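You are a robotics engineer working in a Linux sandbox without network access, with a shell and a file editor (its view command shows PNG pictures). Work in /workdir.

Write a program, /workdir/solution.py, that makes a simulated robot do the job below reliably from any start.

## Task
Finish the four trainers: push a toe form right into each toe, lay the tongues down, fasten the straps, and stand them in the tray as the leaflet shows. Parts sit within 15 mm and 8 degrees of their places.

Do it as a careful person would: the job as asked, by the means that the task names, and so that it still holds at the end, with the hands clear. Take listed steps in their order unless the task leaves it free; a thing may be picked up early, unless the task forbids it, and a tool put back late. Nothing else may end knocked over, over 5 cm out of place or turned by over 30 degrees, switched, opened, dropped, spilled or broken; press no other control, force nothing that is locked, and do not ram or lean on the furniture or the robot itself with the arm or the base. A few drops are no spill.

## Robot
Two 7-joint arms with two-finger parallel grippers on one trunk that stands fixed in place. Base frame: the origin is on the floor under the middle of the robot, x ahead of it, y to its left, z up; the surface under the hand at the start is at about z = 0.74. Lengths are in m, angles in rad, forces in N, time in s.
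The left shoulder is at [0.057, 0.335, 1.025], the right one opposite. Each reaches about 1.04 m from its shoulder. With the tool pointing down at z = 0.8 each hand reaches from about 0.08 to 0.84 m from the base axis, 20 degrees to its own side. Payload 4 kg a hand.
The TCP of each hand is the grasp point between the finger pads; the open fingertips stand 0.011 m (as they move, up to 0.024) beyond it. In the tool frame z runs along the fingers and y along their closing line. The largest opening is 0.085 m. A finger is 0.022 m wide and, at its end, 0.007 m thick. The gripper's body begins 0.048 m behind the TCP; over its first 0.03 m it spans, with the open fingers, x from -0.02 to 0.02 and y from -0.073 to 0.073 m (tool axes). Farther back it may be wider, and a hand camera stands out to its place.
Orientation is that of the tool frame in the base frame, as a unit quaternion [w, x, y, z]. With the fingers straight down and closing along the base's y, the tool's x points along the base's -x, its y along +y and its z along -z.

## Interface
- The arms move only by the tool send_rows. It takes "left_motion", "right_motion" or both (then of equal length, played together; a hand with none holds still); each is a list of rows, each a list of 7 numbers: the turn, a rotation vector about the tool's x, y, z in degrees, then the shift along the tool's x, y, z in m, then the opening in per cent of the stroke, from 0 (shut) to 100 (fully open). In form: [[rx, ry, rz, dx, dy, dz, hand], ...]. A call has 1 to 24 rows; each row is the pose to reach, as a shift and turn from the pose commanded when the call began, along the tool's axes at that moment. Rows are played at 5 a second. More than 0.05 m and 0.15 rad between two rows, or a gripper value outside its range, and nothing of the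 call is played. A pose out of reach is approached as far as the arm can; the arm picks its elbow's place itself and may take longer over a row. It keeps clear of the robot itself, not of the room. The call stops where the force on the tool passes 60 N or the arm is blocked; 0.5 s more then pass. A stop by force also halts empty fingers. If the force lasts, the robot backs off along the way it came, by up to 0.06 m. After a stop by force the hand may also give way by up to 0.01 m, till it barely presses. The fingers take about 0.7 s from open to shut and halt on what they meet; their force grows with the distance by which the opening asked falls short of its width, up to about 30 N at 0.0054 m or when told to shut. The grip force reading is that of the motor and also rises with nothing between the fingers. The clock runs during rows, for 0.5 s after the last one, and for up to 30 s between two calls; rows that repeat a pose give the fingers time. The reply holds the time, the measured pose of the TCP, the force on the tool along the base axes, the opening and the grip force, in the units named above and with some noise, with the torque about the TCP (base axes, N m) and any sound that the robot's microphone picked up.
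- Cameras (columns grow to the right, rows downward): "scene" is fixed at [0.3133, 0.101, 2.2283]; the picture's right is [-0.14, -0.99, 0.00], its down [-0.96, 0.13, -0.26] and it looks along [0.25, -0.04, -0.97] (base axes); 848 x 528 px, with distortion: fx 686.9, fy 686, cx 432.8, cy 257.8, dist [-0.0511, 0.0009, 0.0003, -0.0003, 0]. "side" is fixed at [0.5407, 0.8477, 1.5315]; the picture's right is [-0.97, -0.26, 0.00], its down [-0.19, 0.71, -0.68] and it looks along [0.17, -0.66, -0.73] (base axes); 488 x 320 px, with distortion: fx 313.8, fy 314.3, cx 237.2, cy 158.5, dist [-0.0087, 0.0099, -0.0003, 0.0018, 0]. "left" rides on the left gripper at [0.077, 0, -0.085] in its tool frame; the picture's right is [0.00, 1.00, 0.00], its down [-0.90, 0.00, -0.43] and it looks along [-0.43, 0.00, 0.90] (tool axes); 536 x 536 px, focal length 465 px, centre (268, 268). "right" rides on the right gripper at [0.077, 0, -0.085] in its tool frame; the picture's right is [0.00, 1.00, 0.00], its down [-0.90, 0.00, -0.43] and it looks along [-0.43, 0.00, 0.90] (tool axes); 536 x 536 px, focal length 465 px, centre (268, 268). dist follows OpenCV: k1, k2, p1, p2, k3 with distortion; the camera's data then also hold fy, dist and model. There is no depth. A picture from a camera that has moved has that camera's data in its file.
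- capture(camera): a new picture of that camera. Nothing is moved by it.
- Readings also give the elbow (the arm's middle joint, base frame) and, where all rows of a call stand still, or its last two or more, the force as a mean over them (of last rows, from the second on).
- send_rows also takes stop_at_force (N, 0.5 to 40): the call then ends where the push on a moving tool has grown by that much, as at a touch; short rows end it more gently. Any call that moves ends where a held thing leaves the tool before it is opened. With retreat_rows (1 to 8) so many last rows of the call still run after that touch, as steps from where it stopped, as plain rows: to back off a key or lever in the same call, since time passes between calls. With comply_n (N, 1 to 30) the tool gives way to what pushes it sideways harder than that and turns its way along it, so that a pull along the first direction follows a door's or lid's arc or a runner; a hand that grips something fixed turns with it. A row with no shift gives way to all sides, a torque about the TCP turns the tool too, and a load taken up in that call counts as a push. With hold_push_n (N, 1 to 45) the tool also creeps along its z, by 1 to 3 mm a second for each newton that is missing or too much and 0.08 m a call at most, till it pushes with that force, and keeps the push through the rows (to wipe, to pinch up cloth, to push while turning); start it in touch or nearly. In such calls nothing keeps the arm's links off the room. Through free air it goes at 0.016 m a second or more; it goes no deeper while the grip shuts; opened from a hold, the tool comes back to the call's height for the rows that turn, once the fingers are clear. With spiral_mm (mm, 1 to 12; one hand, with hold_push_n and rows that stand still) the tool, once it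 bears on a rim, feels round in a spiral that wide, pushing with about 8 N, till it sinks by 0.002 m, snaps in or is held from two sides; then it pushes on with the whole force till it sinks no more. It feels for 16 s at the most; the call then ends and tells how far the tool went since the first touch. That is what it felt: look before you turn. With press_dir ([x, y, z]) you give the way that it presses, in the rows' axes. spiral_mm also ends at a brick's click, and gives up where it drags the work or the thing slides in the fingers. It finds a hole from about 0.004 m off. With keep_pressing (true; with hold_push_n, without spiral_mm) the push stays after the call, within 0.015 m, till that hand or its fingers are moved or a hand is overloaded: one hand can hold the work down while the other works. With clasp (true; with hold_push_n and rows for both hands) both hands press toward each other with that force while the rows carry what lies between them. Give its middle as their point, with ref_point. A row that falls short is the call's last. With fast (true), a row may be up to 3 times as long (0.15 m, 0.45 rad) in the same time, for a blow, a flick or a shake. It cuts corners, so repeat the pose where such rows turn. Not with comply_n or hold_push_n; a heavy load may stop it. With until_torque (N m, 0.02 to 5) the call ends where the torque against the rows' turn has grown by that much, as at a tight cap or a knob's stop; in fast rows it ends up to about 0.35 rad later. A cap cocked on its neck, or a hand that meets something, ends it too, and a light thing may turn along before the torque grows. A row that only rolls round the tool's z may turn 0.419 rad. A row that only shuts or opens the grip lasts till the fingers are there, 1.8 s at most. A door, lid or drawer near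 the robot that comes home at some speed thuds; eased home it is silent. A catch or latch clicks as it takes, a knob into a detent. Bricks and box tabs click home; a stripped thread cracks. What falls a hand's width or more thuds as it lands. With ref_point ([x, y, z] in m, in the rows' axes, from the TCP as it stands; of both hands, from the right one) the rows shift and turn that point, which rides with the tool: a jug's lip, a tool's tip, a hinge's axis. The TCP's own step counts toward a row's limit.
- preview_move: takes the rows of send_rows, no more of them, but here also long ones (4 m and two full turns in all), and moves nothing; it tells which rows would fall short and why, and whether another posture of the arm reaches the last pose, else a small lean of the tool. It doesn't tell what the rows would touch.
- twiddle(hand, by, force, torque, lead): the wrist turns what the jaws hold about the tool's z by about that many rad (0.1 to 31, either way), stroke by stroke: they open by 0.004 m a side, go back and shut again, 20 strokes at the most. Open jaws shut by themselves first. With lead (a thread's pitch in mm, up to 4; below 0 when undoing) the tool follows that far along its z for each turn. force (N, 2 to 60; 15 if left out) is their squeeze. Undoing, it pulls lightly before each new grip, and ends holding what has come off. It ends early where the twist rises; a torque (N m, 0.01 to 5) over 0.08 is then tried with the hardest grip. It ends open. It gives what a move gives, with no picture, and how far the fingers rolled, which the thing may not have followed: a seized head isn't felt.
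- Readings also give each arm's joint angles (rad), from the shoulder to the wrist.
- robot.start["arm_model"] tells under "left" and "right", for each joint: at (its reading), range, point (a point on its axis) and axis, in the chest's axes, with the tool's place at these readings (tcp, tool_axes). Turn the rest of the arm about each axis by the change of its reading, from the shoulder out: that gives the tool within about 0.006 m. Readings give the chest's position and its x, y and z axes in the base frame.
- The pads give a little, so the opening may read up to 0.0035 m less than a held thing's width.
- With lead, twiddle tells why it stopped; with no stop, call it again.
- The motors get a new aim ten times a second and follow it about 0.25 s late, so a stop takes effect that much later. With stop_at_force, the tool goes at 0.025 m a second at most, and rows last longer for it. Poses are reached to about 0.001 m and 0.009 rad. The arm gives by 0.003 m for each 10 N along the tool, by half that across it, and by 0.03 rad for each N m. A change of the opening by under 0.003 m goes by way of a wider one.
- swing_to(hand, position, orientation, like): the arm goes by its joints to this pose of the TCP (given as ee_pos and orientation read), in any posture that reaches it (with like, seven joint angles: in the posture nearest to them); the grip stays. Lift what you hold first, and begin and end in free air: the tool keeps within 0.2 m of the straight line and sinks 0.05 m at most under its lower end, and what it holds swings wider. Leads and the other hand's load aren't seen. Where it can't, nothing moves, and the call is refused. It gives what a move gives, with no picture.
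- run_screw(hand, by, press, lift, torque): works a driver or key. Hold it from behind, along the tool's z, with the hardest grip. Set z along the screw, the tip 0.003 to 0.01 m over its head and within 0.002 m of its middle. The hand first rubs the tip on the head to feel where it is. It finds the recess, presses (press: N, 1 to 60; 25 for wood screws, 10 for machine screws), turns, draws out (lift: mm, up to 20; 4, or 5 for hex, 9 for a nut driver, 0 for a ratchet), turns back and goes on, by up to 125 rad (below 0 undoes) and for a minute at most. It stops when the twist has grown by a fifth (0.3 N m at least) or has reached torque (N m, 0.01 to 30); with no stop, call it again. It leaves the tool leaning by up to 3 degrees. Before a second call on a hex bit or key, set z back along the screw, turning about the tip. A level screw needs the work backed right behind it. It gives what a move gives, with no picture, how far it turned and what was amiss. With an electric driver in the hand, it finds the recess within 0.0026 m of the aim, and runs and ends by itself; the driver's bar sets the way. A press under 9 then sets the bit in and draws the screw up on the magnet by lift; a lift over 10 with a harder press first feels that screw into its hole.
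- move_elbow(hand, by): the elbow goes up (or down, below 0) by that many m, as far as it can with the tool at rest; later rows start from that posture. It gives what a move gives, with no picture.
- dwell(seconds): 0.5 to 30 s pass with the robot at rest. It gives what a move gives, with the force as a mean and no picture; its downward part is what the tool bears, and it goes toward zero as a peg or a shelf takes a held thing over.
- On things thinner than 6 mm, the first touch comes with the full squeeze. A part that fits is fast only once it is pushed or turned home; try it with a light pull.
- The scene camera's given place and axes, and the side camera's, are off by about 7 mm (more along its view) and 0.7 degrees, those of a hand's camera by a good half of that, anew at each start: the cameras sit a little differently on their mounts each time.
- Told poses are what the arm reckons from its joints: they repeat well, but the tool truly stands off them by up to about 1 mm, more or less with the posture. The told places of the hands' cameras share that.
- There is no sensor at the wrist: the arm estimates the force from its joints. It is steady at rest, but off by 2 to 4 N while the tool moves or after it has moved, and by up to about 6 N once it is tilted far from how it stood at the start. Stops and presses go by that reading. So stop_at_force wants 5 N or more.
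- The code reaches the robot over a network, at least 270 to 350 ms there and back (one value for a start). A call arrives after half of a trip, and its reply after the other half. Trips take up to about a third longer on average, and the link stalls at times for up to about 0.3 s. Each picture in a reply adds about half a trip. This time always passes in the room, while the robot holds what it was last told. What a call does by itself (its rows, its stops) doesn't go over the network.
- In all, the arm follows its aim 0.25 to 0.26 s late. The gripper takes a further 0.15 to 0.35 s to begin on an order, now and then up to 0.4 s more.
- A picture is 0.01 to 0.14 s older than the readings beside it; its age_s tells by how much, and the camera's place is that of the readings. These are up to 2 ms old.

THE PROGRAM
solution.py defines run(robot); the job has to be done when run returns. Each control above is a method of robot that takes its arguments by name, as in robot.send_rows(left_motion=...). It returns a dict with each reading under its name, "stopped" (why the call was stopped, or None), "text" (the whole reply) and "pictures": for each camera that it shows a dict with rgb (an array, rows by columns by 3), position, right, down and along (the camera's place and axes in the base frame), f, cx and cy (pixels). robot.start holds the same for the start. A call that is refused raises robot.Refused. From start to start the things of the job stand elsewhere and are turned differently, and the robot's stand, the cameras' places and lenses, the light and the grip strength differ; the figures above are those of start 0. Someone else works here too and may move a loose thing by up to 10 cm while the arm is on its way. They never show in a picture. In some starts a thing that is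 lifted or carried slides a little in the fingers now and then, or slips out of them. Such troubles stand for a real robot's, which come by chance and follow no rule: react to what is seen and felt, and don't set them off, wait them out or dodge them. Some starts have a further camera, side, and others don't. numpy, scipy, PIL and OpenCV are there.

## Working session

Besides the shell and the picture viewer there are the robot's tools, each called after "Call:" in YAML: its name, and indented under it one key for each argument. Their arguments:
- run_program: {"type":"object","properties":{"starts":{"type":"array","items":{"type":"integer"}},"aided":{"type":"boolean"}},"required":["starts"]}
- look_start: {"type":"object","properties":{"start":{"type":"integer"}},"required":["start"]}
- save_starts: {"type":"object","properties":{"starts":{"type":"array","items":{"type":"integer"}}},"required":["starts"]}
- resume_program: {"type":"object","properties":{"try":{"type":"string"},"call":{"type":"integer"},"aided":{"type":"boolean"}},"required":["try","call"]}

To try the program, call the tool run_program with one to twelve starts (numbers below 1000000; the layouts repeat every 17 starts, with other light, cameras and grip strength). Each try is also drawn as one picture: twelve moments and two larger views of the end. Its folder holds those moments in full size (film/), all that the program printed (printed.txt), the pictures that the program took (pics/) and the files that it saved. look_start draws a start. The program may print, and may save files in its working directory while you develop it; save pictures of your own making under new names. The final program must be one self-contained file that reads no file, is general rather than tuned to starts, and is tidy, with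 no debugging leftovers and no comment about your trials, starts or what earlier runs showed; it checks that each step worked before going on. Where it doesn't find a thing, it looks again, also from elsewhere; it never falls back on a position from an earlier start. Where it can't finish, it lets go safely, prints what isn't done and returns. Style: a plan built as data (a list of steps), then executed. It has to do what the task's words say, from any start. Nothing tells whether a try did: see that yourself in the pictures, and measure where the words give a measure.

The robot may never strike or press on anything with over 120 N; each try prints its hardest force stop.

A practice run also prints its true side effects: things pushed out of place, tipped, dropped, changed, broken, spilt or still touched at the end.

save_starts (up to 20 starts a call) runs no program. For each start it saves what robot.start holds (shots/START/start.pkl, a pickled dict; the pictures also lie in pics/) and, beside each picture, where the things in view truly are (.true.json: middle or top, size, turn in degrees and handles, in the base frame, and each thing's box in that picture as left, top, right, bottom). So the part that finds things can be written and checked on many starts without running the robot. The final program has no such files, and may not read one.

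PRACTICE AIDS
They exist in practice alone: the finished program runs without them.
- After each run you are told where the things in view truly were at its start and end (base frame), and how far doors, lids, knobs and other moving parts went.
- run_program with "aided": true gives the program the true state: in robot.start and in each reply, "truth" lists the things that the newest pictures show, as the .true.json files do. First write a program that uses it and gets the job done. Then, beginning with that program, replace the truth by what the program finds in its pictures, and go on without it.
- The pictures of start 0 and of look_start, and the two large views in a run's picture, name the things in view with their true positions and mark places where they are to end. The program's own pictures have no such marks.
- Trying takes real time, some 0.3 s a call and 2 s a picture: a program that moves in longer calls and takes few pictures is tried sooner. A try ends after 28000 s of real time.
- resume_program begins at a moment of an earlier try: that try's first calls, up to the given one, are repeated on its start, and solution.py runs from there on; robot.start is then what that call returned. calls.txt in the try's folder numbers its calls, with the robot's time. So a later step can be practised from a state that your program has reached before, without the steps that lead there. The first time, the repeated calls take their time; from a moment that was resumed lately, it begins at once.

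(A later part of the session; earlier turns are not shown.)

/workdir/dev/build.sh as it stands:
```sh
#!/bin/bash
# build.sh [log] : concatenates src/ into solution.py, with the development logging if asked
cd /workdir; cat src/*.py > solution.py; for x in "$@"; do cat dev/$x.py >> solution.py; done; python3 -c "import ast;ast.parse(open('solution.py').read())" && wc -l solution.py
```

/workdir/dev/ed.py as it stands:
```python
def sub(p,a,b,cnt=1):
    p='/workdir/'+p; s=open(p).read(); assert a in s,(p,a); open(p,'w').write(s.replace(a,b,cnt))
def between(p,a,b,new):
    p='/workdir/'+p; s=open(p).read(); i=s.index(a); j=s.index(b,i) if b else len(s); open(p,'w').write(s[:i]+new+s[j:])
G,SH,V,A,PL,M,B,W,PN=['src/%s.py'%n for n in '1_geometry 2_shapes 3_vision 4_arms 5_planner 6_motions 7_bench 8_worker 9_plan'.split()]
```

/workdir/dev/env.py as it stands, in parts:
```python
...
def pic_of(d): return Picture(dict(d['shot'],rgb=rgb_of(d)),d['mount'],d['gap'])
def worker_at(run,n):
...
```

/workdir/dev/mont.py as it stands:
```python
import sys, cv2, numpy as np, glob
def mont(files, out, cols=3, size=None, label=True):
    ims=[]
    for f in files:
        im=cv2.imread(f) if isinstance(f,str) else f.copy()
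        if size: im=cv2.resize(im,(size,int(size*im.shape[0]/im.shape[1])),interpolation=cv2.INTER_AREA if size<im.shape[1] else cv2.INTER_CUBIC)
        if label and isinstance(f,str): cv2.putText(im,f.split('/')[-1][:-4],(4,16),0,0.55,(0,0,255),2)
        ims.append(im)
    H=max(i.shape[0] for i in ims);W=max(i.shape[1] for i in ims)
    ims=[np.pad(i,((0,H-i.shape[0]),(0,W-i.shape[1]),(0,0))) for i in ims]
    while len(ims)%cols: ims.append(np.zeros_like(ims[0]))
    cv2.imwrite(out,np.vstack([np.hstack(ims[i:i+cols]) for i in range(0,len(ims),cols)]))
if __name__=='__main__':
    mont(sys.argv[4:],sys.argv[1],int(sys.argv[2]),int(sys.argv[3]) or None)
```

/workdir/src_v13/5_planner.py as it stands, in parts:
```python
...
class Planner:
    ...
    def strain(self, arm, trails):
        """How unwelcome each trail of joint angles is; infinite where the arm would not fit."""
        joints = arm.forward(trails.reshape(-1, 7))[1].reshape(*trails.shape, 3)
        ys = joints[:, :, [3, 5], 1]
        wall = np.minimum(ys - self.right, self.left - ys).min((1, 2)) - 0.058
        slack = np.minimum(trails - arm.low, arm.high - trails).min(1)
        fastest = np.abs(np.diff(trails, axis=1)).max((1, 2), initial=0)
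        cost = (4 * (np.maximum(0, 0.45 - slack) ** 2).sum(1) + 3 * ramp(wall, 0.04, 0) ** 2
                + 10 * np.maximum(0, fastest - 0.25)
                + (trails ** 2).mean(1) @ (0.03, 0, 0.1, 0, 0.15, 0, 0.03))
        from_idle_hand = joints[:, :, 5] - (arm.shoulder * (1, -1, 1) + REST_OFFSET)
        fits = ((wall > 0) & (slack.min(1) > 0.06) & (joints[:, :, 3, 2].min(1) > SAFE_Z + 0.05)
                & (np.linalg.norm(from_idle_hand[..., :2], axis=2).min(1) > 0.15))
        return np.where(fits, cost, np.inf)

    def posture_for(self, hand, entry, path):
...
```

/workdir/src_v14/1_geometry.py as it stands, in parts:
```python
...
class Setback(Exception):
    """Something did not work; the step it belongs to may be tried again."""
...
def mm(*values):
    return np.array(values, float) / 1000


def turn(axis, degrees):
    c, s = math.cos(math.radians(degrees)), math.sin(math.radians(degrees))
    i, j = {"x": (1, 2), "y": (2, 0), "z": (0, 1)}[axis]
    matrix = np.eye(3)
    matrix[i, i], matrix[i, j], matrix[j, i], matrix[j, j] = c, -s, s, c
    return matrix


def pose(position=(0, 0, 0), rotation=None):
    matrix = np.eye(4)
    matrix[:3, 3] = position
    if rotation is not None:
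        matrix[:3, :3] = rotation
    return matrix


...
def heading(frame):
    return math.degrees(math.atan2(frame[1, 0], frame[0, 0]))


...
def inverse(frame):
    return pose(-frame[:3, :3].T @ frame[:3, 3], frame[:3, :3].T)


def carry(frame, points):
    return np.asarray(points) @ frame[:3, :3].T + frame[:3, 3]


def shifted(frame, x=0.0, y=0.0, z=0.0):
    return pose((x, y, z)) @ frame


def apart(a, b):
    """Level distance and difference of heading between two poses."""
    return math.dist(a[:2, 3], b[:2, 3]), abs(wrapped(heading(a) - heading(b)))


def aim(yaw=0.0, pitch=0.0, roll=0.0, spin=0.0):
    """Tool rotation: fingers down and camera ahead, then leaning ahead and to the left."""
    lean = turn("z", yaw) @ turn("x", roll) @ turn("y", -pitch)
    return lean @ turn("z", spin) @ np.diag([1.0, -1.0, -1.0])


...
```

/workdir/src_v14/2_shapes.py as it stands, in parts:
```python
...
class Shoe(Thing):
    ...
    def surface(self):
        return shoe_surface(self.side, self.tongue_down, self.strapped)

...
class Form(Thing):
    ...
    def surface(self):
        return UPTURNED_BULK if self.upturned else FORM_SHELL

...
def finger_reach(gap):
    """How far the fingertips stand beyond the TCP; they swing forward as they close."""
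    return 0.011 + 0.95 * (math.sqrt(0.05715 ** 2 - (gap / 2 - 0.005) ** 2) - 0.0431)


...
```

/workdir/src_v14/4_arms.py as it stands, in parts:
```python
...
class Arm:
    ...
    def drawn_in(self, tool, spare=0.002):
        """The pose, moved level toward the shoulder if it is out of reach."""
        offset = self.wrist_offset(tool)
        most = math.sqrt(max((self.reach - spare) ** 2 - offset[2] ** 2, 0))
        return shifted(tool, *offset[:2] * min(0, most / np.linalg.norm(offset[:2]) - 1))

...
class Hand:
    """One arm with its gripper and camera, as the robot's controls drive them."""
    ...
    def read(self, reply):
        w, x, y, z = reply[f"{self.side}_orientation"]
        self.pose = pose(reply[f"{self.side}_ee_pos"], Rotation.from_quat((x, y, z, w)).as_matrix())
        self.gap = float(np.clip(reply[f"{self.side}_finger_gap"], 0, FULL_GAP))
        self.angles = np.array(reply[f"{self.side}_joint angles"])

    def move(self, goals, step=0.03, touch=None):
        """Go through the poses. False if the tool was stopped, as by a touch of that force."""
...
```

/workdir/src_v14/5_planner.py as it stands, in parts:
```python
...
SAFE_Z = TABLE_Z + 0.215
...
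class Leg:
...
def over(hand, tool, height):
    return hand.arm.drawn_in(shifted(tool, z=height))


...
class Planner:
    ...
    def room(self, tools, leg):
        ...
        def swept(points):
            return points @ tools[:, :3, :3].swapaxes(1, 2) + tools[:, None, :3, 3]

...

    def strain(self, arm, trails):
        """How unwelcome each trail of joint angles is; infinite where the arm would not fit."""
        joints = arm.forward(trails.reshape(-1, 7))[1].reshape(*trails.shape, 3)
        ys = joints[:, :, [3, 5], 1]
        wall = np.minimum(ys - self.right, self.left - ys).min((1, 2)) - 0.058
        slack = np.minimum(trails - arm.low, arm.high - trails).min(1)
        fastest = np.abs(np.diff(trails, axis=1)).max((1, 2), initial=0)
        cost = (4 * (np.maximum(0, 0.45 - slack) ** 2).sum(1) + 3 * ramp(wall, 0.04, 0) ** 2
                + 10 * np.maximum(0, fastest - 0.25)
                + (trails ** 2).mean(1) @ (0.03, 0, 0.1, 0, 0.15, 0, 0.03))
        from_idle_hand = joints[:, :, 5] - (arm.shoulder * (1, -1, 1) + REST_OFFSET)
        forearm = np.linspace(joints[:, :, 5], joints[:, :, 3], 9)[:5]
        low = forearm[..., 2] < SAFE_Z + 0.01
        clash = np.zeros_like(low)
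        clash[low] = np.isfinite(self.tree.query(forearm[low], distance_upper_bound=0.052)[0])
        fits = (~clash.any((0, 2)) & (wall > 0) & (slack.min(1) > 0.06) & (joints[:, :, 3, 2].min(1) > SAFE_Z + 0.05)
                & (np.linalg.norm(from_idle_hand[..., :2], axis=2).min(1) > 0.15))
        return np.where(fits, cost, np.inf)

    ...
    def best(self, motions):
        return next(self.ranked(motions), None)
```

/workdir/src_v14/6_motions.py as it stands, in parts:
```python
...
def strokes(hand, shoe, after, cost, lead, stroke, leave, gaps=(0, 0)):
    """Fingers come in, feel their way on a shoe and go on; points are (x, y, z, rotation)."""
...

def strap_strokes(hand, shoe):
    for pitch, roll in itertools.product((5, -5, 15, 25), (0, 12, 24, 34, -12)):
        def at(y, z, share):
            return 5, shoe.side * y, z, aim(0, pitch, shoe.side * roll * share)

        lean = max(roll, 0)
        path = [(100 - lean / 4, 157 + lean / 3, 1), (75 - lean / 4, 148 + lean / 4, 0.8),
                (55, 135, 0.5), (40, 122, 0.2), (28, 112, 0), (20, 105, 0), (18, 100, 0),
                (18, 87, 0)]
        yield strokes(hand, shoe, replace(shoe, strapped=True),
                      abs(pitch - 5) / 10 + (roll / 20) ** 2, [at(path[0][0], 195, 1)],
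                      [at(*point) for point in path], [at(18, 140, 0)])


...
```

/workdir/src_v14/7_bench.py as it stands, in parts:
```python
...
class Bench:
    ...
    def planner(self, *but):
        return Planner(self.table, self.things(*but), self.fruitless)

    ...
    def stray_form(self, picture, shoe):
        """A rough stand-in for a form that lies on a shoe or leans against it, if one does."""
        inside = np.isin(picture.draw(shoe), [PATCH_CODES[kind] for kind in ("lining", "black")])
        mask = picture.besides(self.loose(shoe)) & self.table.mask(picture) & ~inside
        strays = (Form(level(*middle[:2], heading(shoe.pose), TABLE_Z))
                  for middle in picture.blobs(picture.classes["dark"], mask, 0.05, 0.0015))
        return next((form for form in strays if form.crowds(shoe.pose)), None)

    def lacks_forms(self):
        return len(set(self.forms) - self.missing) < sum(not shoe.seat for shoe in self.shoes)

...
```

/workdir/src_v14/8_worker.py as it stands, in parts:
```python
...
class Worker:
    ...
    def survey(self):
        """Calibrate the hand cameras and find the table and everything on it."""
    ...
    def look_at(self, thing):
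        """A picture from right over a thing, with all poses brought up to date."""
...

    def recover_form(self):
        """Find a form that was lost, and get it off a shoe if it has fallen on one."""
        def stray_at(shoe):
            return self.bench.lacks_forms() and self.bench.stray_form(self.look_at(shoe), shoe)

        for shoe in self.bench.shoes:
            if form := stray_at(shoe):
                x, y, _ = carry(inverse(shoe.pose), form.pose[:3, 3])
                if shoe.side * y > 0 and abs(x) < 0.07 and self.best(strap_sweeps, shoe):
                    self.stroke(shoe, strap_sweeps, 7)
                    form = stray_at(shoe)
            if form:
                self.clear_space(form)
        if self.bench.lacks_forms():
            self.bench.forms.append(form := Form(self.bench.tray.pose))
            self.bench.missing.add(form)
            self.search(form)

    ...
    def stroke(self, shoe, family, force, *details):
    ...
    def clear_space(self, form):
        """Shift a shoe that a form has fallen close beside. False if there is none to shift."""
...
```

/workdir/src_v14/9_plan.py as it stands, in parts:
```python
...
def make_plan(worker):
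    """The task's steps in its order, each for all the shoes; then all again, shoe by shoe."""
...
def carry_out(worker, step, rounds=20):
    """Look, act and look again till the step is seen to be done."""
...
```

View /workdir/v/show.png

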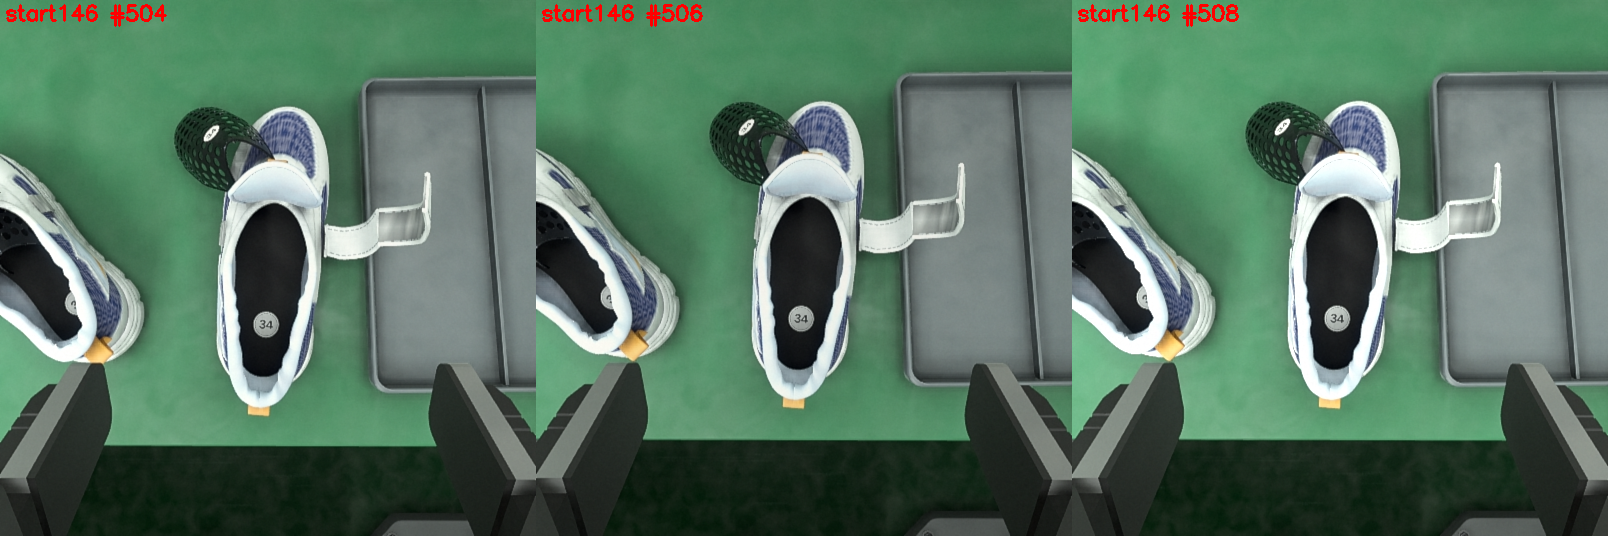

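```bash
cd /workdir/dev && python3 - <<'E'
from ed import *
sub(M,"def strap_strokes(hand, shoe):",'''def form_sweeps(hand, shoe, place):
    """Push a form that leans on a shoe off it, as low as the shoe allows."""
    for way, pitch, spin in itertools.product(range(-105, 106, 15), (10, 25), (0, 90, -90)):
        line = place + np.outer(np.linspace(-0.07, 0.045, 12), turn("z", way)[:2, 0])
        distances, nearest = cKDTree(line).query(shoe.surface[:, :2])
        if nearest[distances < 0.02].max(initial=0) < 10:
            z = 1000 * shoe.surface[distances < 0.02, 2].max(initial=0.01) + 12
            lean, start, end = aim(0, pitch, 0, spin), 1000 * line[0], 1000 * line[-1]
            yield strokes(hand, shoe, shoe, z / 8 + pitch / 20, [(*start, 165, lean)],
                          [(*start, z, lean), (*end, z, lean)], [(*end, 165, lean)])


def strap_strokes(hand, shoe):''')
between(W,"    def recover_form(self):","        if self.bench.lacks_forms():\n            self.bench.forms.append(form := Form",'''    def rid_of_form(self, shoe):
        """If a lost form has fallen on this shoe, push it off or draw the shoe from under it."""
        for attempt in range(4):
            form = self.bench.lacks_forms() and self.bench.stray_form(self.look_at(shoe), shoe)
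            if not form:
                return
            x, y = place = carry(inverse(shoe.pose), form.pose[:3, 3])[:2]
            if not attempt and shoe.side * y > 0 and abs(x) < 0.07 and self.best(strap_sweeps, shoe):
                self.stroke(shoe, strap_sweeps, 7)
            elif not self.clear_space(form) and self.best(form_sweeps, shoe, place):
                self.bench.fruitless.append(self.stroke(shoe, form_sweeps, 7, place))

    def recover_form(self):
        """Look for a lost form on the shoes, then all over the table."""
        for shoe in self.bench.shoes:
            self.rid_of_form(shoe)
''')
E
cat > x9.py <<'E'


# ================= experiment: forms let fall on the toes and sides of shoes, and on the tray's rim =================
import random as _rd
def _run(spy):
    W = Worker(spy); B = W.bench; W.survey(); rng = _rd.Random(int(1e6 * B.tray.pose[0, 3])); budget = [4]
    must = Hand.must_move
    def must_move(hand, goals, step=0.03, touch=None):
        if step == 0.041 and isinstance(hand.load, Form) and budget[0] and not hand.load.upturned and hand.grip.width != 0.03:
            F = hand.asked_pose @ hand.load.pose
            shoe = min(B.shoes, key=lambda f: apart(f.pose, F)[0] + abs(f.pose[1, 3] - hand.arm.shoulder[1]))
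            if budget[0] == 2: spot = carry(B.tray.pose, (0.131 * (1 if abs(heading(B.tray.pose)) < 90 else -1), 0, 0)) + (rng.uniform(-0.03, 0.03), math.copysign(0.1, hand.arm.shoulder[1]), 0); h = 0.06
            else: spot = carry(shoe.pose, mm(rng.uniform(92, 112), rng.choice((1, -1)) * rng.uniform(5, 55), 0)); h = 0.16
            to = spot - F[:3, 3]; up = over(hand, hand.asked_pose, 0.19); there = hand.arm.drawn_in(shifted(up, *to[:2]))
            if B.planner().room([up, there], Leg([], hand.gap)) > 0.002:
                must(hand, goals[:2] + [up, there], 0.02); hand.move([shifted(there, z=h - 0.19 - 0.06 * (h > 0.1))], 0.005, touch=5); budget[0] -= 1
                hand.read(spy.send_rows(**{hand.side + '_motion': [[0] * 6 + [80]] * 6})); hand.asked_pose = hand.pose; hand.asked_gap = 0.07
                print('INJECTED', [(t['centre'], t['tilt']) for t in spy.truth if t['name'] == 'toe form' and math.dist(t['centre'][:2], hand.pose[:2, 3]) < 0.12])
                raise Setback('released on purpose')
        return must(hand, goals, step, touch)
    Hand.must_move = must_move
    for n, step in enumerate(make_plan(W)[:4]):
        if not carry_out(W, step): print('not done', step.words)
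E
cat > t146.py <<'E'
from env import *
W,B,d=worker_at('048_start146',506); shoe=[s for s in B.shoes if 'blue left' in str(s)][0]
f=B.stray_form(pic_of(d),shoe); place=carry(inverse(shoe.pose),f.pose[:3,3])[:2]; print(place)
for k in range(3):
    m=W.best(form_sweeps,shoe,place); print(m.cost,[carry(inverse(shoe.pose)@g,(0,0,finger_reach(0))) for g in m.legs[1].goals]); B.fruitless.append(m)
E
python3 t146.py; cd ..; awk 'length>100' src/*.py; dev/build.sh log x9
```

```text
[0.072 0.056]
9.207046137315468 [array([ 0.09 , -0.012,  0.07 ]), array([0.061, 0.099, 0.07 ])]
9.518382460040925 [array([ 0.072, -0.014,  0.072]), array([0.072, 0.101, 0.072])]
10.987228059007863 [array([0.002, 0.056, 0.075]), array([0.117, 0.056, 0.075])]
        fits = (~clash.any((0, 2)) & (wall > 0) & (slack.min(1) > 0.06) & (joints[:, :, 3, 2].min(1) > SAFE_Z + 0.05)
            cost = min((pitch / 40) ** 4, pitch / 16) + abs(yaw) / 80 + tip / 20 + 120 * max(spot[0, 3], 0)
            if not attempt and shoe.side * y > 0 and abs(x) < 0.07 and self.best(strap_sweeps, shoe):
2563 solution.py
```

```bash
cd /workdir/dev && python3 - <<'E'
from ed import *
between(PL,"        forearm = np.linspace(","        return np.where(fits, cost, np.inf)","""        fits = ((wall > 0) & (slack.min(1) > 0.06) & (joints[:, :, 3, 2].min(1) > SAFE_Z + 0.05)
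                & (np.linalg.norm(from_idle_hand[..., :2], axis=2).min(1) > 0.15)
                & self.forearm_is_clear(joints).all(1))
""")
sub(PL,"    def strain(self, arm, trails):",'''    def forearm_is_clear(self, joints):
        forearm = np.linspace(joints[..., 5, :], joints[..., 3, :], 9)[:5]
        clear = forearm[..., 2] > SAFE_Z + 0.01
        clear[~clear] = np.isinf(self.tree.query(forearm[~clear], distance_upper_bound=0.052)[0])
        return clear.all(0)

    def strain(self, arm, trails):''')
sub(M,"""            cost = min((pitch / 40) ** 4, pitch / 16) + abs(yaw) / 80 + tip / 20 + 120 * max(spot[0, 3], 0)
""","""            cost = (min((pitch / 40) ** 4, pitch / 16) + abs(yaw) / 80 + tip / 20
                    + 120 * max(spot[0, 3], 0))
""")
sub(W,"""            if not attempt and shoe.side * y > 0 and abs(x) < 0.07 and self.best(strap_sweeps, shoe):
""","""            by_strap = shoe.side * y > 0 and abs(x) < 0.07
            if by_strap and not attempt and self.best(strap_sweeps, shoe):
""")
sub('dev/x9.py',"    Hand.must_move = must_move\n","""    Hand.must_move = must_move
    clear = W.clear_space; swept = [0]
    def clear_space(form):
        if 'rid_of_form' in [f.name for f in _tb.extract_stack()]:
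            swept[0] += 1
            if swept[0] % 3: return False
        else: swept[0] = 0
        return clear(form)
    W.clear_space = clear_space
""")
E
cd ..; awk 'length>100' src/*.py; dev/build.sh log x9; python3 dev/plantest.py 16 | cut -c1-100
```

```text
2576 solution.py
16 Nl1.0(18,-4,-17) Il6.9[16r h187] | Nr2.0(-30,-21,+20) Ir7.5[18r h201] | Nr7.5(-46,-6,+67) Dr22.0[
```

Call:
run_program:
  starts: [136,137,138,139,148,149]
  aided: true

```text
start 136: the program ran to its end; ended at 2271 s after 987 calls; force stops 0; side effects: none; picture: runs/049_start136/film.png
truly, at the start (base frame, m): pair tray middle [0.652, 0.069, 0.752], turned -90.0 degrees; blue left trainer middle [0.635, 0.392, 0.793], turned -86.0 degrees; toe form middle [0.886, 0.482, 0.76], turned -112.0 degrees; blue right trainer middle [0.674, 0.539, 0.793], turned -93.0 degrees; toe form middle [0.879, 0.347, 0.76], turned 72.0 degrees; green left trainer middle [0.643, -0.372, 0.793], turned -89.0 degrees; toe form middle [0.835, -0.152, 0.76], turned -2.0 degrees; green right trainer middle [0.665, -0.233, 0.793], turned -90.0 degrees; toe form middle [0.904, -0.32, 0.76], turned 4.0 degrees; blue left strap end middle [0.643, 0.315, 0.88], turned to 68.8 degrees (shut 0.0, open 70.0); green right strap end middle [0.668, -0.156, 0.88], turned to 68.8 degrees (shut 0.0, open 70.0); green right inner collar middle [0.63, -0.205, 0.812], turned to -0.0 degrees (shut 0.0, open 28.0); blue left strap middle [0.641, 0.333, 0.824], turned to 86.0 degrees (shut 0.0, open 88.0); blue left inner collar middle [0.602, 0.362, 0.812], turned to -0.0 degrees (shut 0.0, open 28.0); green right strap middle [0.668, -0.173, 0.824], turned to 86.0 degrees (shut 0.0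, open 88.0); green right outer collar middle [0.63, -0.262, 0.812], turned to -0.0 degrees (shut 0.0, open 28.0)
truly, at the end (base frame, m): pair tray middle [0.666, 0.064, 0.752], turned -92.0 degrees; blue left trainer middle [0.635, 0.392, 0.793], turned -87.0 degrees; toe form middle [0.646, 0.04, 0.756], turned 87.0 degrees; blue right trainer middle [0.674, 0.585, 0.793], turned -92.0 degrees; toe form middle [0.77, 0.069, 0.764], turned 2.0 degrees; green left trainer middle [0.643, -0.372, 0.793], turned -89.0 degrees; toe form middle [0.718, -0.01, 0.756], turned 95.0 degrees; green right trainer middle [0.665, -0.233, 0.793], turned -90.0 degrees; toe form middle [0.705, 0.121, 0.756], turned 120.0 degrees; green right strap end middle [0.668, -0.156, 0.88], turned to 68.8 degrees (shut 0.0, open 70.0); green right strap middle [0.668, -0.173, 0.824], turned to 86.0 degrees (shut 0.0, open 88.0); green right inner collar middle [0.63, -0.205, 0.812], turned to -0.0 degrees (shut 0.0, open 28.0); green right tongue middle [0.689, -0.234, 0.845], turned to 60.0 degrees (shut 0.0, open 75.0); green right outer collar middle [0.63, -0.262, 0.812], turned to -0.0 degrees (shut 0.0, open 28.0); green left strap end middle [0.648, -0.45, 0.88], turned to 68.8 degrees (shut 0.0, open 70.0); green left outer collar middle [0.608, -0.344, 0.812], turned to -0.0 degrees (shut 0.0, open 28.0)
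truly, parts that move: blue left strap end turns from 0 (shut) to 70 (open) degrees: 68.8 at the start, 68.8 to 68.8 on the way, 68.8 at the end; green right strap end turns from 0 (shut) to 70 (open) degrees: 68.8 at the start, 68.8 to 68.8 on the way, 68.8 at the end; green right inner collar turns from 0 (shut) to 28 (open) degrees: -0 at the start, -0 to -0 on the way, -0 at the end; blue left strap turns from 0 (shut) to 88 (open) degrees: 86 at the start, 86 to 86 on the way, 86 at the end; blue left inner collar turns from 0 (shut) to 28 (open) degrees: -0 at the start, -0 to -0 on the way, -0 at the end; green right strap turns from 0 (shut) to 88 (open) degrees: 86 at the start, 86 to 86 on the way, 86 at the end; green right outer collar turns from 0 (shut) to 28 (open) degrees: -0 at the start, -0 to -0 on the way, -0 at the end; blue left tongue turns from 0 (shut) to 75 (open) degrees: 60 at the start, 60 to 60 on the way, 60 at the end
 cpu 286

start 137: the program ran to its end; ended at 921 s after 309 calls; force stops 0; side effects: none; picture: runs/049_start137/film.png
truly, at the start (base frame, m): pair tray middle [0.701, 0.094, 0.752], turned -90.0 degrees; blue left trainer middle [0.72, 0.372, 0.793], turned -90.0 degrees; toe form middle [0.903, 0.506, 0.76], turned -29.0 degrees; blue right trainer middle [0.707, 0.561, 0.793], turned -49.0 degrees; toe form middle [0.909, 0.248, 0.76], turned -178.0 degrees; green left trainer middle [0.682, -0.364, 0.793], turned -78.0 degrees; toe form middle [0.887, -0.142, 0.76], turned 0.0 degrees; green right trainer middle [0.693, -0.191, 0.793], turned -86.0 degrees; toe form middle [1.007, -0.32, 0.76], turned -75.0 degrees; green right strap end middle [0.69, -0.114, 0.88], turned to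 68.8 degrees (shut 0.0, open 70.0); green right inner collar middle [0.656, -0.166, 0.812], turned to -0.0 degrees (shut 0.0, open 28.0); green right strap middle [0.691, -0.132, 0.824], turned to 86.0 degrees (shut 0.0, open 88.0); green right outer collar middle [0.661, -0.223, 0.812], turned to -0.0 degrees (shut 0.0, open 28.0); green right tongue middle [0.717, -0.19, 0.845], turned to 60.0 degrees (shut 0.0, open 75.0); green left outer collar middle [0.642, -0.343, 0.812], turned to -0.0 degrees (shut 0.0, open 28.0); blue right strap end middle [0.658, 0.621, 0.88], turned to 68.8 degrees (shut 0.0, open 70.0)
truly, at the end (base frame, m): pair tray middle [0.7, 0.094, 0.752], turned -90.0 degrees; blue left trainer middle [0.72, 0.372, 0.793], turned -90.0 degrees; toe form middle [0.93, 0.386, 0.751], turned -179.0 degrees; blue right trainer middle [0.694, 0.555, 0.793], turned -50.0 degrees; toe form middle [0.732, 0.589, 0.783], turned -51.0 degrees; green left trainer middle [0.682, -0.364, 0.793], turned -78.0 degrees; toe form middle [0.887, -0.142, 0.76], turned 0.0 degrees; green right trainer middle [0.693, -0.191, 0.793], turned -86.0 degrees; toe form middle [1.007, -0.32, 0.76], turned -75.0 degrees; green right strap end middle [0.69, -0.114, 0.88], turned to 68.8 degrees (shut 0.0, open 70.0); green right tongue middle [0.717, -0.19, 0.845], turned to 60.0 degrees (shut 0.0, open 75.0); green right inner collar middle [0.656, -0.166, 0.812], turned to -0.0 degrees (shut 0.0, open 28.0); green right outer collar middle [0.661, -0.223, 0.812], turned to -0.0 degrees (shut 0.0, open 28.0); green right strap middle [0.691, -0.132, 0.824], turned to 86.0 degrees (shut 0.0, open 88.0); green left outer collar middle [0.642, -0.343, 0.812], turned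 to -0.0 degrees (shut 0.0, open 28.0); green left tongue middle [0.706, -0.359, 0.845], turned to 60.0 degrees (shut 0.0, open 75.0)
truly, parts that move: green right strap end turns from 0 (shut) to 70 (open) degrees: 68.8 at the start, 68.8 to 68.8 on the way, 68.8 at the end; green right inner collar turns from 0 (shut) to 28 (open) degrees: -0 at the start, -0 to -0 on the way, -0 at the end; green right strap turns from 0 (shut) to 88 (open) degrees: 86 at the start, 86 to 86 on the way, 86 at the end; green right outer collar turns from 0 (shut) to 28 (open) degrees: -0 at the start, -0 to -0 on the way, -0 at the end; green right tongue turns from 0 (shut) to 75 (open) degrees: 60 at the start, 60 to 60 on the way, 60 at the end; green left outer collar turns from 0 (shut) to 28 (open) degrees: -0 at the start, -0 to -0 on the way, -0 at the end; blue right strap end turns from 0 (shut) to 70 (open) degrees: 68.8 at the start, 68.8 to 69.2 on the way, 69.2 at the end; blue right strap turns from 0 (shut) to 88 (open) degrees: 86 at the start, 86 to 86.5 on the way, 86.5 at the end
 cpu 260

start 138: the program ran to its end; ended at 2047 s after 843 calls; force stops 0; side effects: none; picture: runs/049_start138/film.png
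truly, at the start (base frame, m): pair tray middle [0.651, 0.089, 0.752], turned -91.0 degrees; blue left trainer middle [0.661, 0.386, 0.793], turned -87.0 degrees; toe form middle [0.848, 0.585, 0.76], turned -87.0 degrees; blue right trainer middle [0.646, 0.547, 0.793], turned -110.0 degrees; toe form middle [0.846, 0.326, 0.76], turned 178.0 degrees; green left trainer middle [0.655, -0.377, 0.793], turned -68.0 degrees; toe form middle [0.85, -0.163, 0.76], turned -3.0 degrees; green right trainer middle [0.637, -0.209, 0.793], turned -97.0 degrees; toe form middle [0.969, -0.263, 0.76], turned -88.0 degrees; blue left strap end middle [0.667, 0.309, 0.88], turned to 68.8 degrees (shut 0.0, open 70.0); blue left inner collar middle [0.627, 0.357, 0.812], turned to -0.0 degrees (shut 0.0, open 28.0); blue left strap middle [0.666, 0.327, 0.824], turned to 86.0 degrees (shut 0.0, open 88.0); blue left tongue middle [0.684, 0.388, 0.845], turned to 60.0 degrees (shut 0.0, open 75.0); blue left outer collar middle [0.625, 0.414, 0.812], turned to -0.0 degrees (shut 0.0, open 28.0); green right strap end middle [0.65, -0.133, 0.88], turned to 68.8 degrees (shut 0.0, open 70.0); green right inner collar middle [0.606, -0.177, 0.812], turned to -0.0 degrees (shut 0.0, open 28.0)
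truly, at the end (base frame, m): pair tray middle [0.651, 0.089, 0.752], turned -91.0 degrees; blue left trainer middle [0.737, 0.359, 0.793], turned -87.0 degrees; toe form middle [0.734, 0.514, 0.783], turned -113.0 degrees; blue right trainer middle [0.687, 0.532, 0.793], turned -112.0 degrees; toe form middle [0.783, -0.188, 0.783], turned -91.0 degrees; green left trainer middle [0.631, -0.363, 0.793], turned -78.0 degrees; toe form middle [0.788, 0.361, 0.783], turned -86.0 degrees; green right trainer middle [0.733, -0.193, 0.793], turned -88.0 degrees; toe form middle [0.683, -0.355, 0.783], turned -79.0 degrees; blue left strap end middle [0.744, 0.28, 0.879], turned to 69.7 degrees (shut 0.0, open 70.0); blue left tongue middle [0.762, 0.361, 0.845], turned to 62.6 degrees (shut 0.0, open 75.0); blue left outer collar middle [0.7, 0.386, 0.812], turned to -0.0 degrees (shut 0.0, open 28.0); blue left inner collar middle [0.704, 0.329, 0.812], turned to -0.0 degrees (shut 0.0, open 28.0); blue left strap middle [0.743, 0.299, 0.824], turned to 87.1 degrees (shut 0.0, open 88.0); blue right tongue middle [0.711, 0.522, 0.845], turned to 62.7 degrees (shut 0.0, open 75.0); blue right outer collar middle [0.644, 0.518, 0.812], turned to -0.0 degrees (shut 0.0, open 28.0)
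truly, parts that move: blue left strap end turns from 0 (shut) to 70 (open) degrees: 68.8 at the start, 68.8 to 69.7 on the way, 69.7 at the end; blue left inner collar turns from 0 (shut) to 28 (open) degrees: -0 at the start, -0 to 11.6 on the way, -0 at the end; blue left strap turns from 0 (shut) to 88 (open) degrees: 86 at the start, 86 to 87.1 on the way, 87.1 at the end; blue left tongue turns from 0 (shut) to 75 (open) degrees: 60 at the start, 59.9 to 62.7 on the way, 62.6 at the end; blue left outer collar turns from 0 (shut) to 28 (open) degrees: -0 at the start, -0 to 10.8 on the way, -0 at the end; green right strap end turns from 0 (shut) to 70 (open) degrees: 68.8 at the start, 68.8 to 70.4 on the way, 70.4 at the end; green right inner collar turns from 0 (shut) to 28 (open) degrees: -0 at the start, -0 to 12.6 on the way, -0 at the end; blue right outer collar turns from 0 (shut) to 28 (open) degrees: -0 at the start, -0 to 10.7 on the way, -0 at the end
 cpu 211

start 139: the program ran to its end; ended at 1283 s after 521 calls; force stops 0; side effects: none; picture: runs/049_start139/film.png
truly, at the start (base frame, m): pair tray middle [0.661, 0.083, 0.752], turned -90.0 degrees; blue left trainer middle [0.648, 0.397, 0.793], turned -86.0 degrees; toe form middle [0.966, 0.453, 0.76], turned 133.0 degrees; blue right trainer middle [0.628, 0.585, 0.793], turned -73.0 degrees; toe form middle [0.891, 0.305, 0.76], turned -169.0 degrees; green left trainer middle [0.642, -0.363, 0.793], turned -97.0 degrees; toe form middle [0.851, -0.193, 0.76], turned -1.0 degrees; green right trainer middle [0.643, -0.199, 0.793], turned -94.0 degrees; toe form middle [0.886, -0.339, 0.76], turned 127.0 degrees; green right strap end middle [0.651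, -0.122, 0.88], turned to 68.8 degrees (shut 0.0, open 70.0); green right inner collar middle [0.61, -0.169, 0.812], turned to -0.0 degrees (shut 0.0, open 28.0); green right strap middle [0.649, -0.14, 0.824], turned to 86.0 degrees (shut 0.0, open 88.0); green right tongue middle [0.667, -0.201, 0.845], turned to 60.0 degrees (shut 0.0, open 75.0); blue left strap end middle [0.657, 0.32, 0.88], turned to 68.8 degrees (shut 0.0, open 70.0); green right outer collar middle [0.607, -0.226, 0.812], turned to -0.0 degrees (shut 0.0, open 28.0); blue left strap middle [0.655, 0.338, 0.824], turned to 86.0 degrees (shut 0.0, open 88.0)
truly, at the end (base frame, m): pair tray middle [0.661, 0.082, 0.752], turned -90.0 degrees; blue left trainer middle [0.629, 0.397, 0.793], turned -86.0 degrees; toe form middle [0.692, 0.607, 0.783], turned -74.0 degrees; blue right trainer middle [0.644, 0.59, 0.793], turned -72.0 degrees; toe form middle [0.68, 0.4, 0.783], turned -84.0 degrees; green left trainer middle [0.659, -0.365, 0.793], turned -98.0 degrees; toe form middle [0.726, -0.204, 0.783], turned -98.0 degrees; green right trainer middle [0.676, -0.203, 0.793], turned -94.0 degrees; toe form middle [0.709, -0.373, 0.783], turned -95.0 degrees; green right strap end middle [0.685, -0.125, 0.879], turned to 69.5 degrees (shut 0.0, open 70.0); green right tongue middle [0.703, -0.205, 0.845], turned to 65.3 degrees (shut 0.0, open 75.0); green right inner collar middle [0.643, -0.173, 0.812], turned to -0.0 degrees (shut 0.0, open 28.0); green right outer collar middle [0.64, -0.23, 0.812], turned to -0.0 degrees (shut 0.0, open 28.0); green right strap middle [0.683, -0.143, 0.824], turned to 86.8 degrees (shut 0.0, open 88.0); green left outer collar middle [0.628, -0.331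, 0.812], turned to -0.0 degrees (shut 0.0, open 28.0); green left tongue middle [0.683, -0.368, 0.845], turned to 61.4 degrees (shut 0.0, open 75.0)
truly, parts that move: green right strap end turns from 0 (shut) to 70 (open) degrees: 68.8 at the start, 68.8 to 69.5 on the way, 69.5 at the end; green right inner collar turns from 0 (shut) to 28 (open) degrees: -0 at the start, -0 to 11.2 on the way, -0 at the end; green right strap turns from 0 (shut) to 88 (open) degrees: 86 at the start, 86 to 86.8 on the way, 86.8 at the end; green right tongue turns from 0 (shut) to 75 (open) degrees: 60 at the start, 60 to 65.4 on the way, 65.3 at the end; blue left strap end turns from 0 (shut) to 70 (open) degrees: 68.8 at the start, 68.8 to 69.7 on the way, 69.7 at the end; green right outer collar turns from 0 (shut) to 28 (open) degrees: -0 at the start, -0 to 10.7 on the way, -0 at the end; blue left strap turns from 0 (shut) to 88 (open) degrees: 86 at the start, 86 to 87.1 on the way, 87.1 at the end; blue left inner collar turns from 0 (shut) to 28 (open) degrees: -0 at the start, -0 to 13.1 on the way, -0 at the end
 cpu 110

start 148: the program ran to its end; ended at 1356 s after 521 calls; force stops 0; side effects: none; picture: runs/049_start148/film.png
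truly, at the start (base frame, m): pair tray middle [0.648, 0.081, 0.752], turned -86.0 degrees; blue left trainer middle [0.632, 0.385, 0.793], turned -89.0 degrees; toe form middle [0.895, 0.481, 0.76], turned 95.0 degrees; blue right trainer middle [0.654, 0.543, 0.793], turned -81.0 degrees; toe form middle [0.843, 0.291, 0.76], turned 179.0 degrees; green left trainer middle [0.665, -0.416, 0.793], turned -62.0 degrees; toe form middle [0.877, -0.184, 0.76], turned -175.0 degrees; green right trainer middle [0.661, -0.245, 0.793], turned -91.0 degrees; toe form middle [0.851, -0.359, 0.76], turned 174.0 degrees; blue left strap end middle [0.637, 0.308, 0.88], turned to 68.8 degrees (shut 0.0, open 70.0); green right strap end middle [0.666, -0.168, 0.88], turned to 68.8 degrees (shut 0.0, open 70.0); blue left strap middle [0.637, 0.325, 0.824], turned to 86.0 degrees (shut 0.0, open 88.0); blue left inner collar middle [0.599, 0.356, 0.812], turned to -0.0 degrees (shut 0.0, open 28.0); blue left tongue middle [0.656, 0.386, 0.845], turned to 60.0 degrees (shut 0.0, open 75.0); blue left outer collar middle [0.597, 0.413, 0.812], turned to -0.0 degrees (shut 0.0, open 28.0); green right inner collar middle [0.627, -0.217, 0.812], turned to -0.0 degrees (shut 0.0, open 28.0)
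truly, at the end (base frame, m): pair tray middle [0.648, 0.081, 0.752], turned -86.0 degrees; blue left trainer middle [0.732, 0.4, 0.793], turned -88.0 degrees; toe form middle [0.721, 0.554, 0.783], turned -83.0 degrees; blue right trainer middle [0.672, 0.545, 0.793], turned -81.0 degrees; toe form middle [0.843, 0.291, 0.76], turned 179.0 degrees; green left trainer middle [0.684, -0.363, 0.793], turned -80.0 degrees; toe form middle [0.735, -0.356, 0.783], turned -78.0 degrees; green right trainer middle [0.9, -0.305, 0.793], turned -92.0 degrees; toe form middle [1.016, -0.144, 0.751], turned 86.0 degrees; green right strap end middle [0.907, -0.227, 0.879], turned to 69.4 degrees (shut 0.0, open 70.0); green left tongue middle [0.708, -0.358, 0.845], turned to 61.0 degrees (shut 0.0, open 75.0); green right tongue middle [0.924, -0.307, 0.845], turned to 59.9 degrees (shut 0.0, open 75.0); green right outer collar middle [0.865, -0.333, 0.812], turned to -0.0 degrees (shut 0.0, open 28.0); green right inner collar middle [0.867, -0.276, 0.812], turned to -0.0 degrees (shut 0.0, open 28.0); green left strap end middle [0.7, -0.437, 0.88], turned to 67.9 degrees (shut 0.0, open 70.0); green right strap middle [0.906, -0.246, 0.824], turned to 86.8 degrees (shut 0.0, open 88.0)
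truly, parts that move: blue left strap end turns from 0 (shut) to 70 (open) degrees: 68.8 at the start, 68.8 to 68.9 on the way, 68.9 at the end; green right strap end turns from 0 (shut) to 70 (open) degrees: 68.8 at the start, 68.8 to 69.4 on the way, 69.4 at the end; blue left strap turns from 0 (shut) to 88 (open) degrees: 86 at the start, 86 to 86.1 on the way, 86.1 at the end; blue left inner collar turns from 0 (shut) to 28 (open) degrees: -0 at the start, -0 to -0 on the way, -0 at the end; blue left tongue turns from 0 (shut) to 75 (open) degrees: 60 at the start, 60 to 60 on the way, 60 at the end; blue left outer collar turns from 0 (shut) to 28 (open) degrees: -0 at the start, -0 to -0 on the way, -0 at the end; green right inner collar turns from 0 (shut) to 28 (open) degrees: -0 at the start, -0 to -0 on the way, -0 at the end; green right outer collar turns from 0 (shut) to 28 (open) degrees: -0 at the start, -0 to -0 on the way, -0 at the end
 cpu 279

start 149: the program ran to its end; ended at 1657 s after 650 calls; force stops 0; side effects: none; picture: runs/049_start149/film.png
truly, at the start (base frame, m): pair tray middle [0.725, 0.08, 0.752], turned -90.0 degrees; blue left trainer middle [0.712, 0.368, 0.793], turned -85.0 degrees; toe form middle [0.913, 0.513, 0.76], turned 111.0 degrees; blue right trainer middle [0.678, 0.518, 0.793], turned -84.0 degrees; toe form middle [0.885, 0.363, 0.76], turned 179.0 degrees; green left trainer middle [0.672, -0.335, 0.793], turned -90.0 degrees; toe form middle [0.978, -0.208, 0.76], turned 92.0 degrees; green right trainer middle [0.698, -0.218, 0.793], turned -92.0 degrees; toe form middle [0.879, -0.364, 0.76], turned 155.0 degrees; blue left strap end middle [0.721, 0.291, 0.88],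 turned to 68.8 degrees (shut 0.0, open 70.0); green right strap end middle [0.704, -0.141, 0.88], turned to 68.8 degrees (shut 0.0, open 70.0); green right inner collar middle [0.664, -0.188, 0.812], turned to -0.0 degrees (shut 0.0, open 28.0); blue left inner collar middle [0.68, 0.338, 0.812], turned to -0.0 degrees (shut 0.0, open 28.0); green right outer collar middle [0.662, -0.245, 0.812], turned to -0.0 degrees (shut 0.0, open 28.0); blue left strap middle [0.719, 0.309, 0.824], turned to 86.0 degrees (shut 0.0, open 88.0); green left outer collar middle [0.638, -0.306, 0.812], turned to -0.0 degrees (shut 0.0, open 28.0)
truly, at the end (base frame, m): pair tray middle [0.725, 0.08, 0.752], turned -90.0 degrees; blue left trainer middle [0.735, 0.369, 0.793], turned -89.0 degrees; toe form middle [0.74, 0.525, 0.783], turned -85.0 degrees; blue right trainer middle [0.69, 0.518, 0.793], turned -84.0 degrees; toe form middle [0.786, 0.369, 0.783], turned -88.0 degrees; green left trainer middle [0.683, -0.335, 0.793], turned -89.0 degrees; toe form middle [0.764, -0.22, 0.783], turned -95.0 degrees; green right trainer middle [0.714, -0.219, 0.793], turned -92.0 degrees; toe form middle [0.734, -0.336, 0.783], turned -88.0 degrees; green left strap end middle [0.687, -0.413, 0.879], turned to 69.2 degrees (shut 0.0, open 70.0); green left tongue middle [0.707, -0.334, 0.845], turned to 60.5 degrees (shut 0.0, open 75.0); green left inner collar middle [0.649, -0.363, 0.812], turned to -0.0 degrees (shut 0.0, open 28.0); green left outer collar middle [0.648, -0.306, 0.812], turned to -0.0 degrees (shut 0.0, open 28.0); green left strap middle [0.686, -0.395, 0.824], turned to 86.5 degrees (shut 0.0, open 88.0); green right outer collar middle [0.678, -0.247,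 0.812], turned to -0.0 degrees (shut 0.0, open 28.0); green right tongue middle [0.739, -0.221, 0.845], turned to 61.7 degrees (shut 0.0, open 75.0)
truly, parts that move: blue left strap end turns from 0 (shut) to 70 (open) degrees: 68.8 at the start, 68.8 to 69.8 on the way, 69.8 at the end; green right strap end turns from 0 (shut) to 70 (open) degrees: 68.8 at the start, 68.8 to 69.3 on the way, 69.3 at the end; green right inner collar turns from 0 (shut) to 28 (open) degrees: -0 at the start, -0 to 12.1 on the way, -0 at the end; blue left inner collar turns from 0 (shut) to 28 (open) degrees: -0 at the start, -0 to 13.2 on the way, -0 at the end; green right outer collar turns from 0 (shut) to 28 (open) degrees: -0 at the start, -0 to 10.7 on the way, -0 at the end; blue left strap turns from 0 (shut) to 88 (open) degrees: 86 at the start, 86 to 87.3 on the way, 87.3 at the end; green left outer collar turns from 0 (shut) to 28 (open) degrees: -0 at the start, -0 to 10.8 on the way, -0 at the end; blue left outer collar turns from 0 (shut) to 28 (open) degrees: -0 at the start, -0 to 11 on the way, -0 at the end
 cpu 157
```

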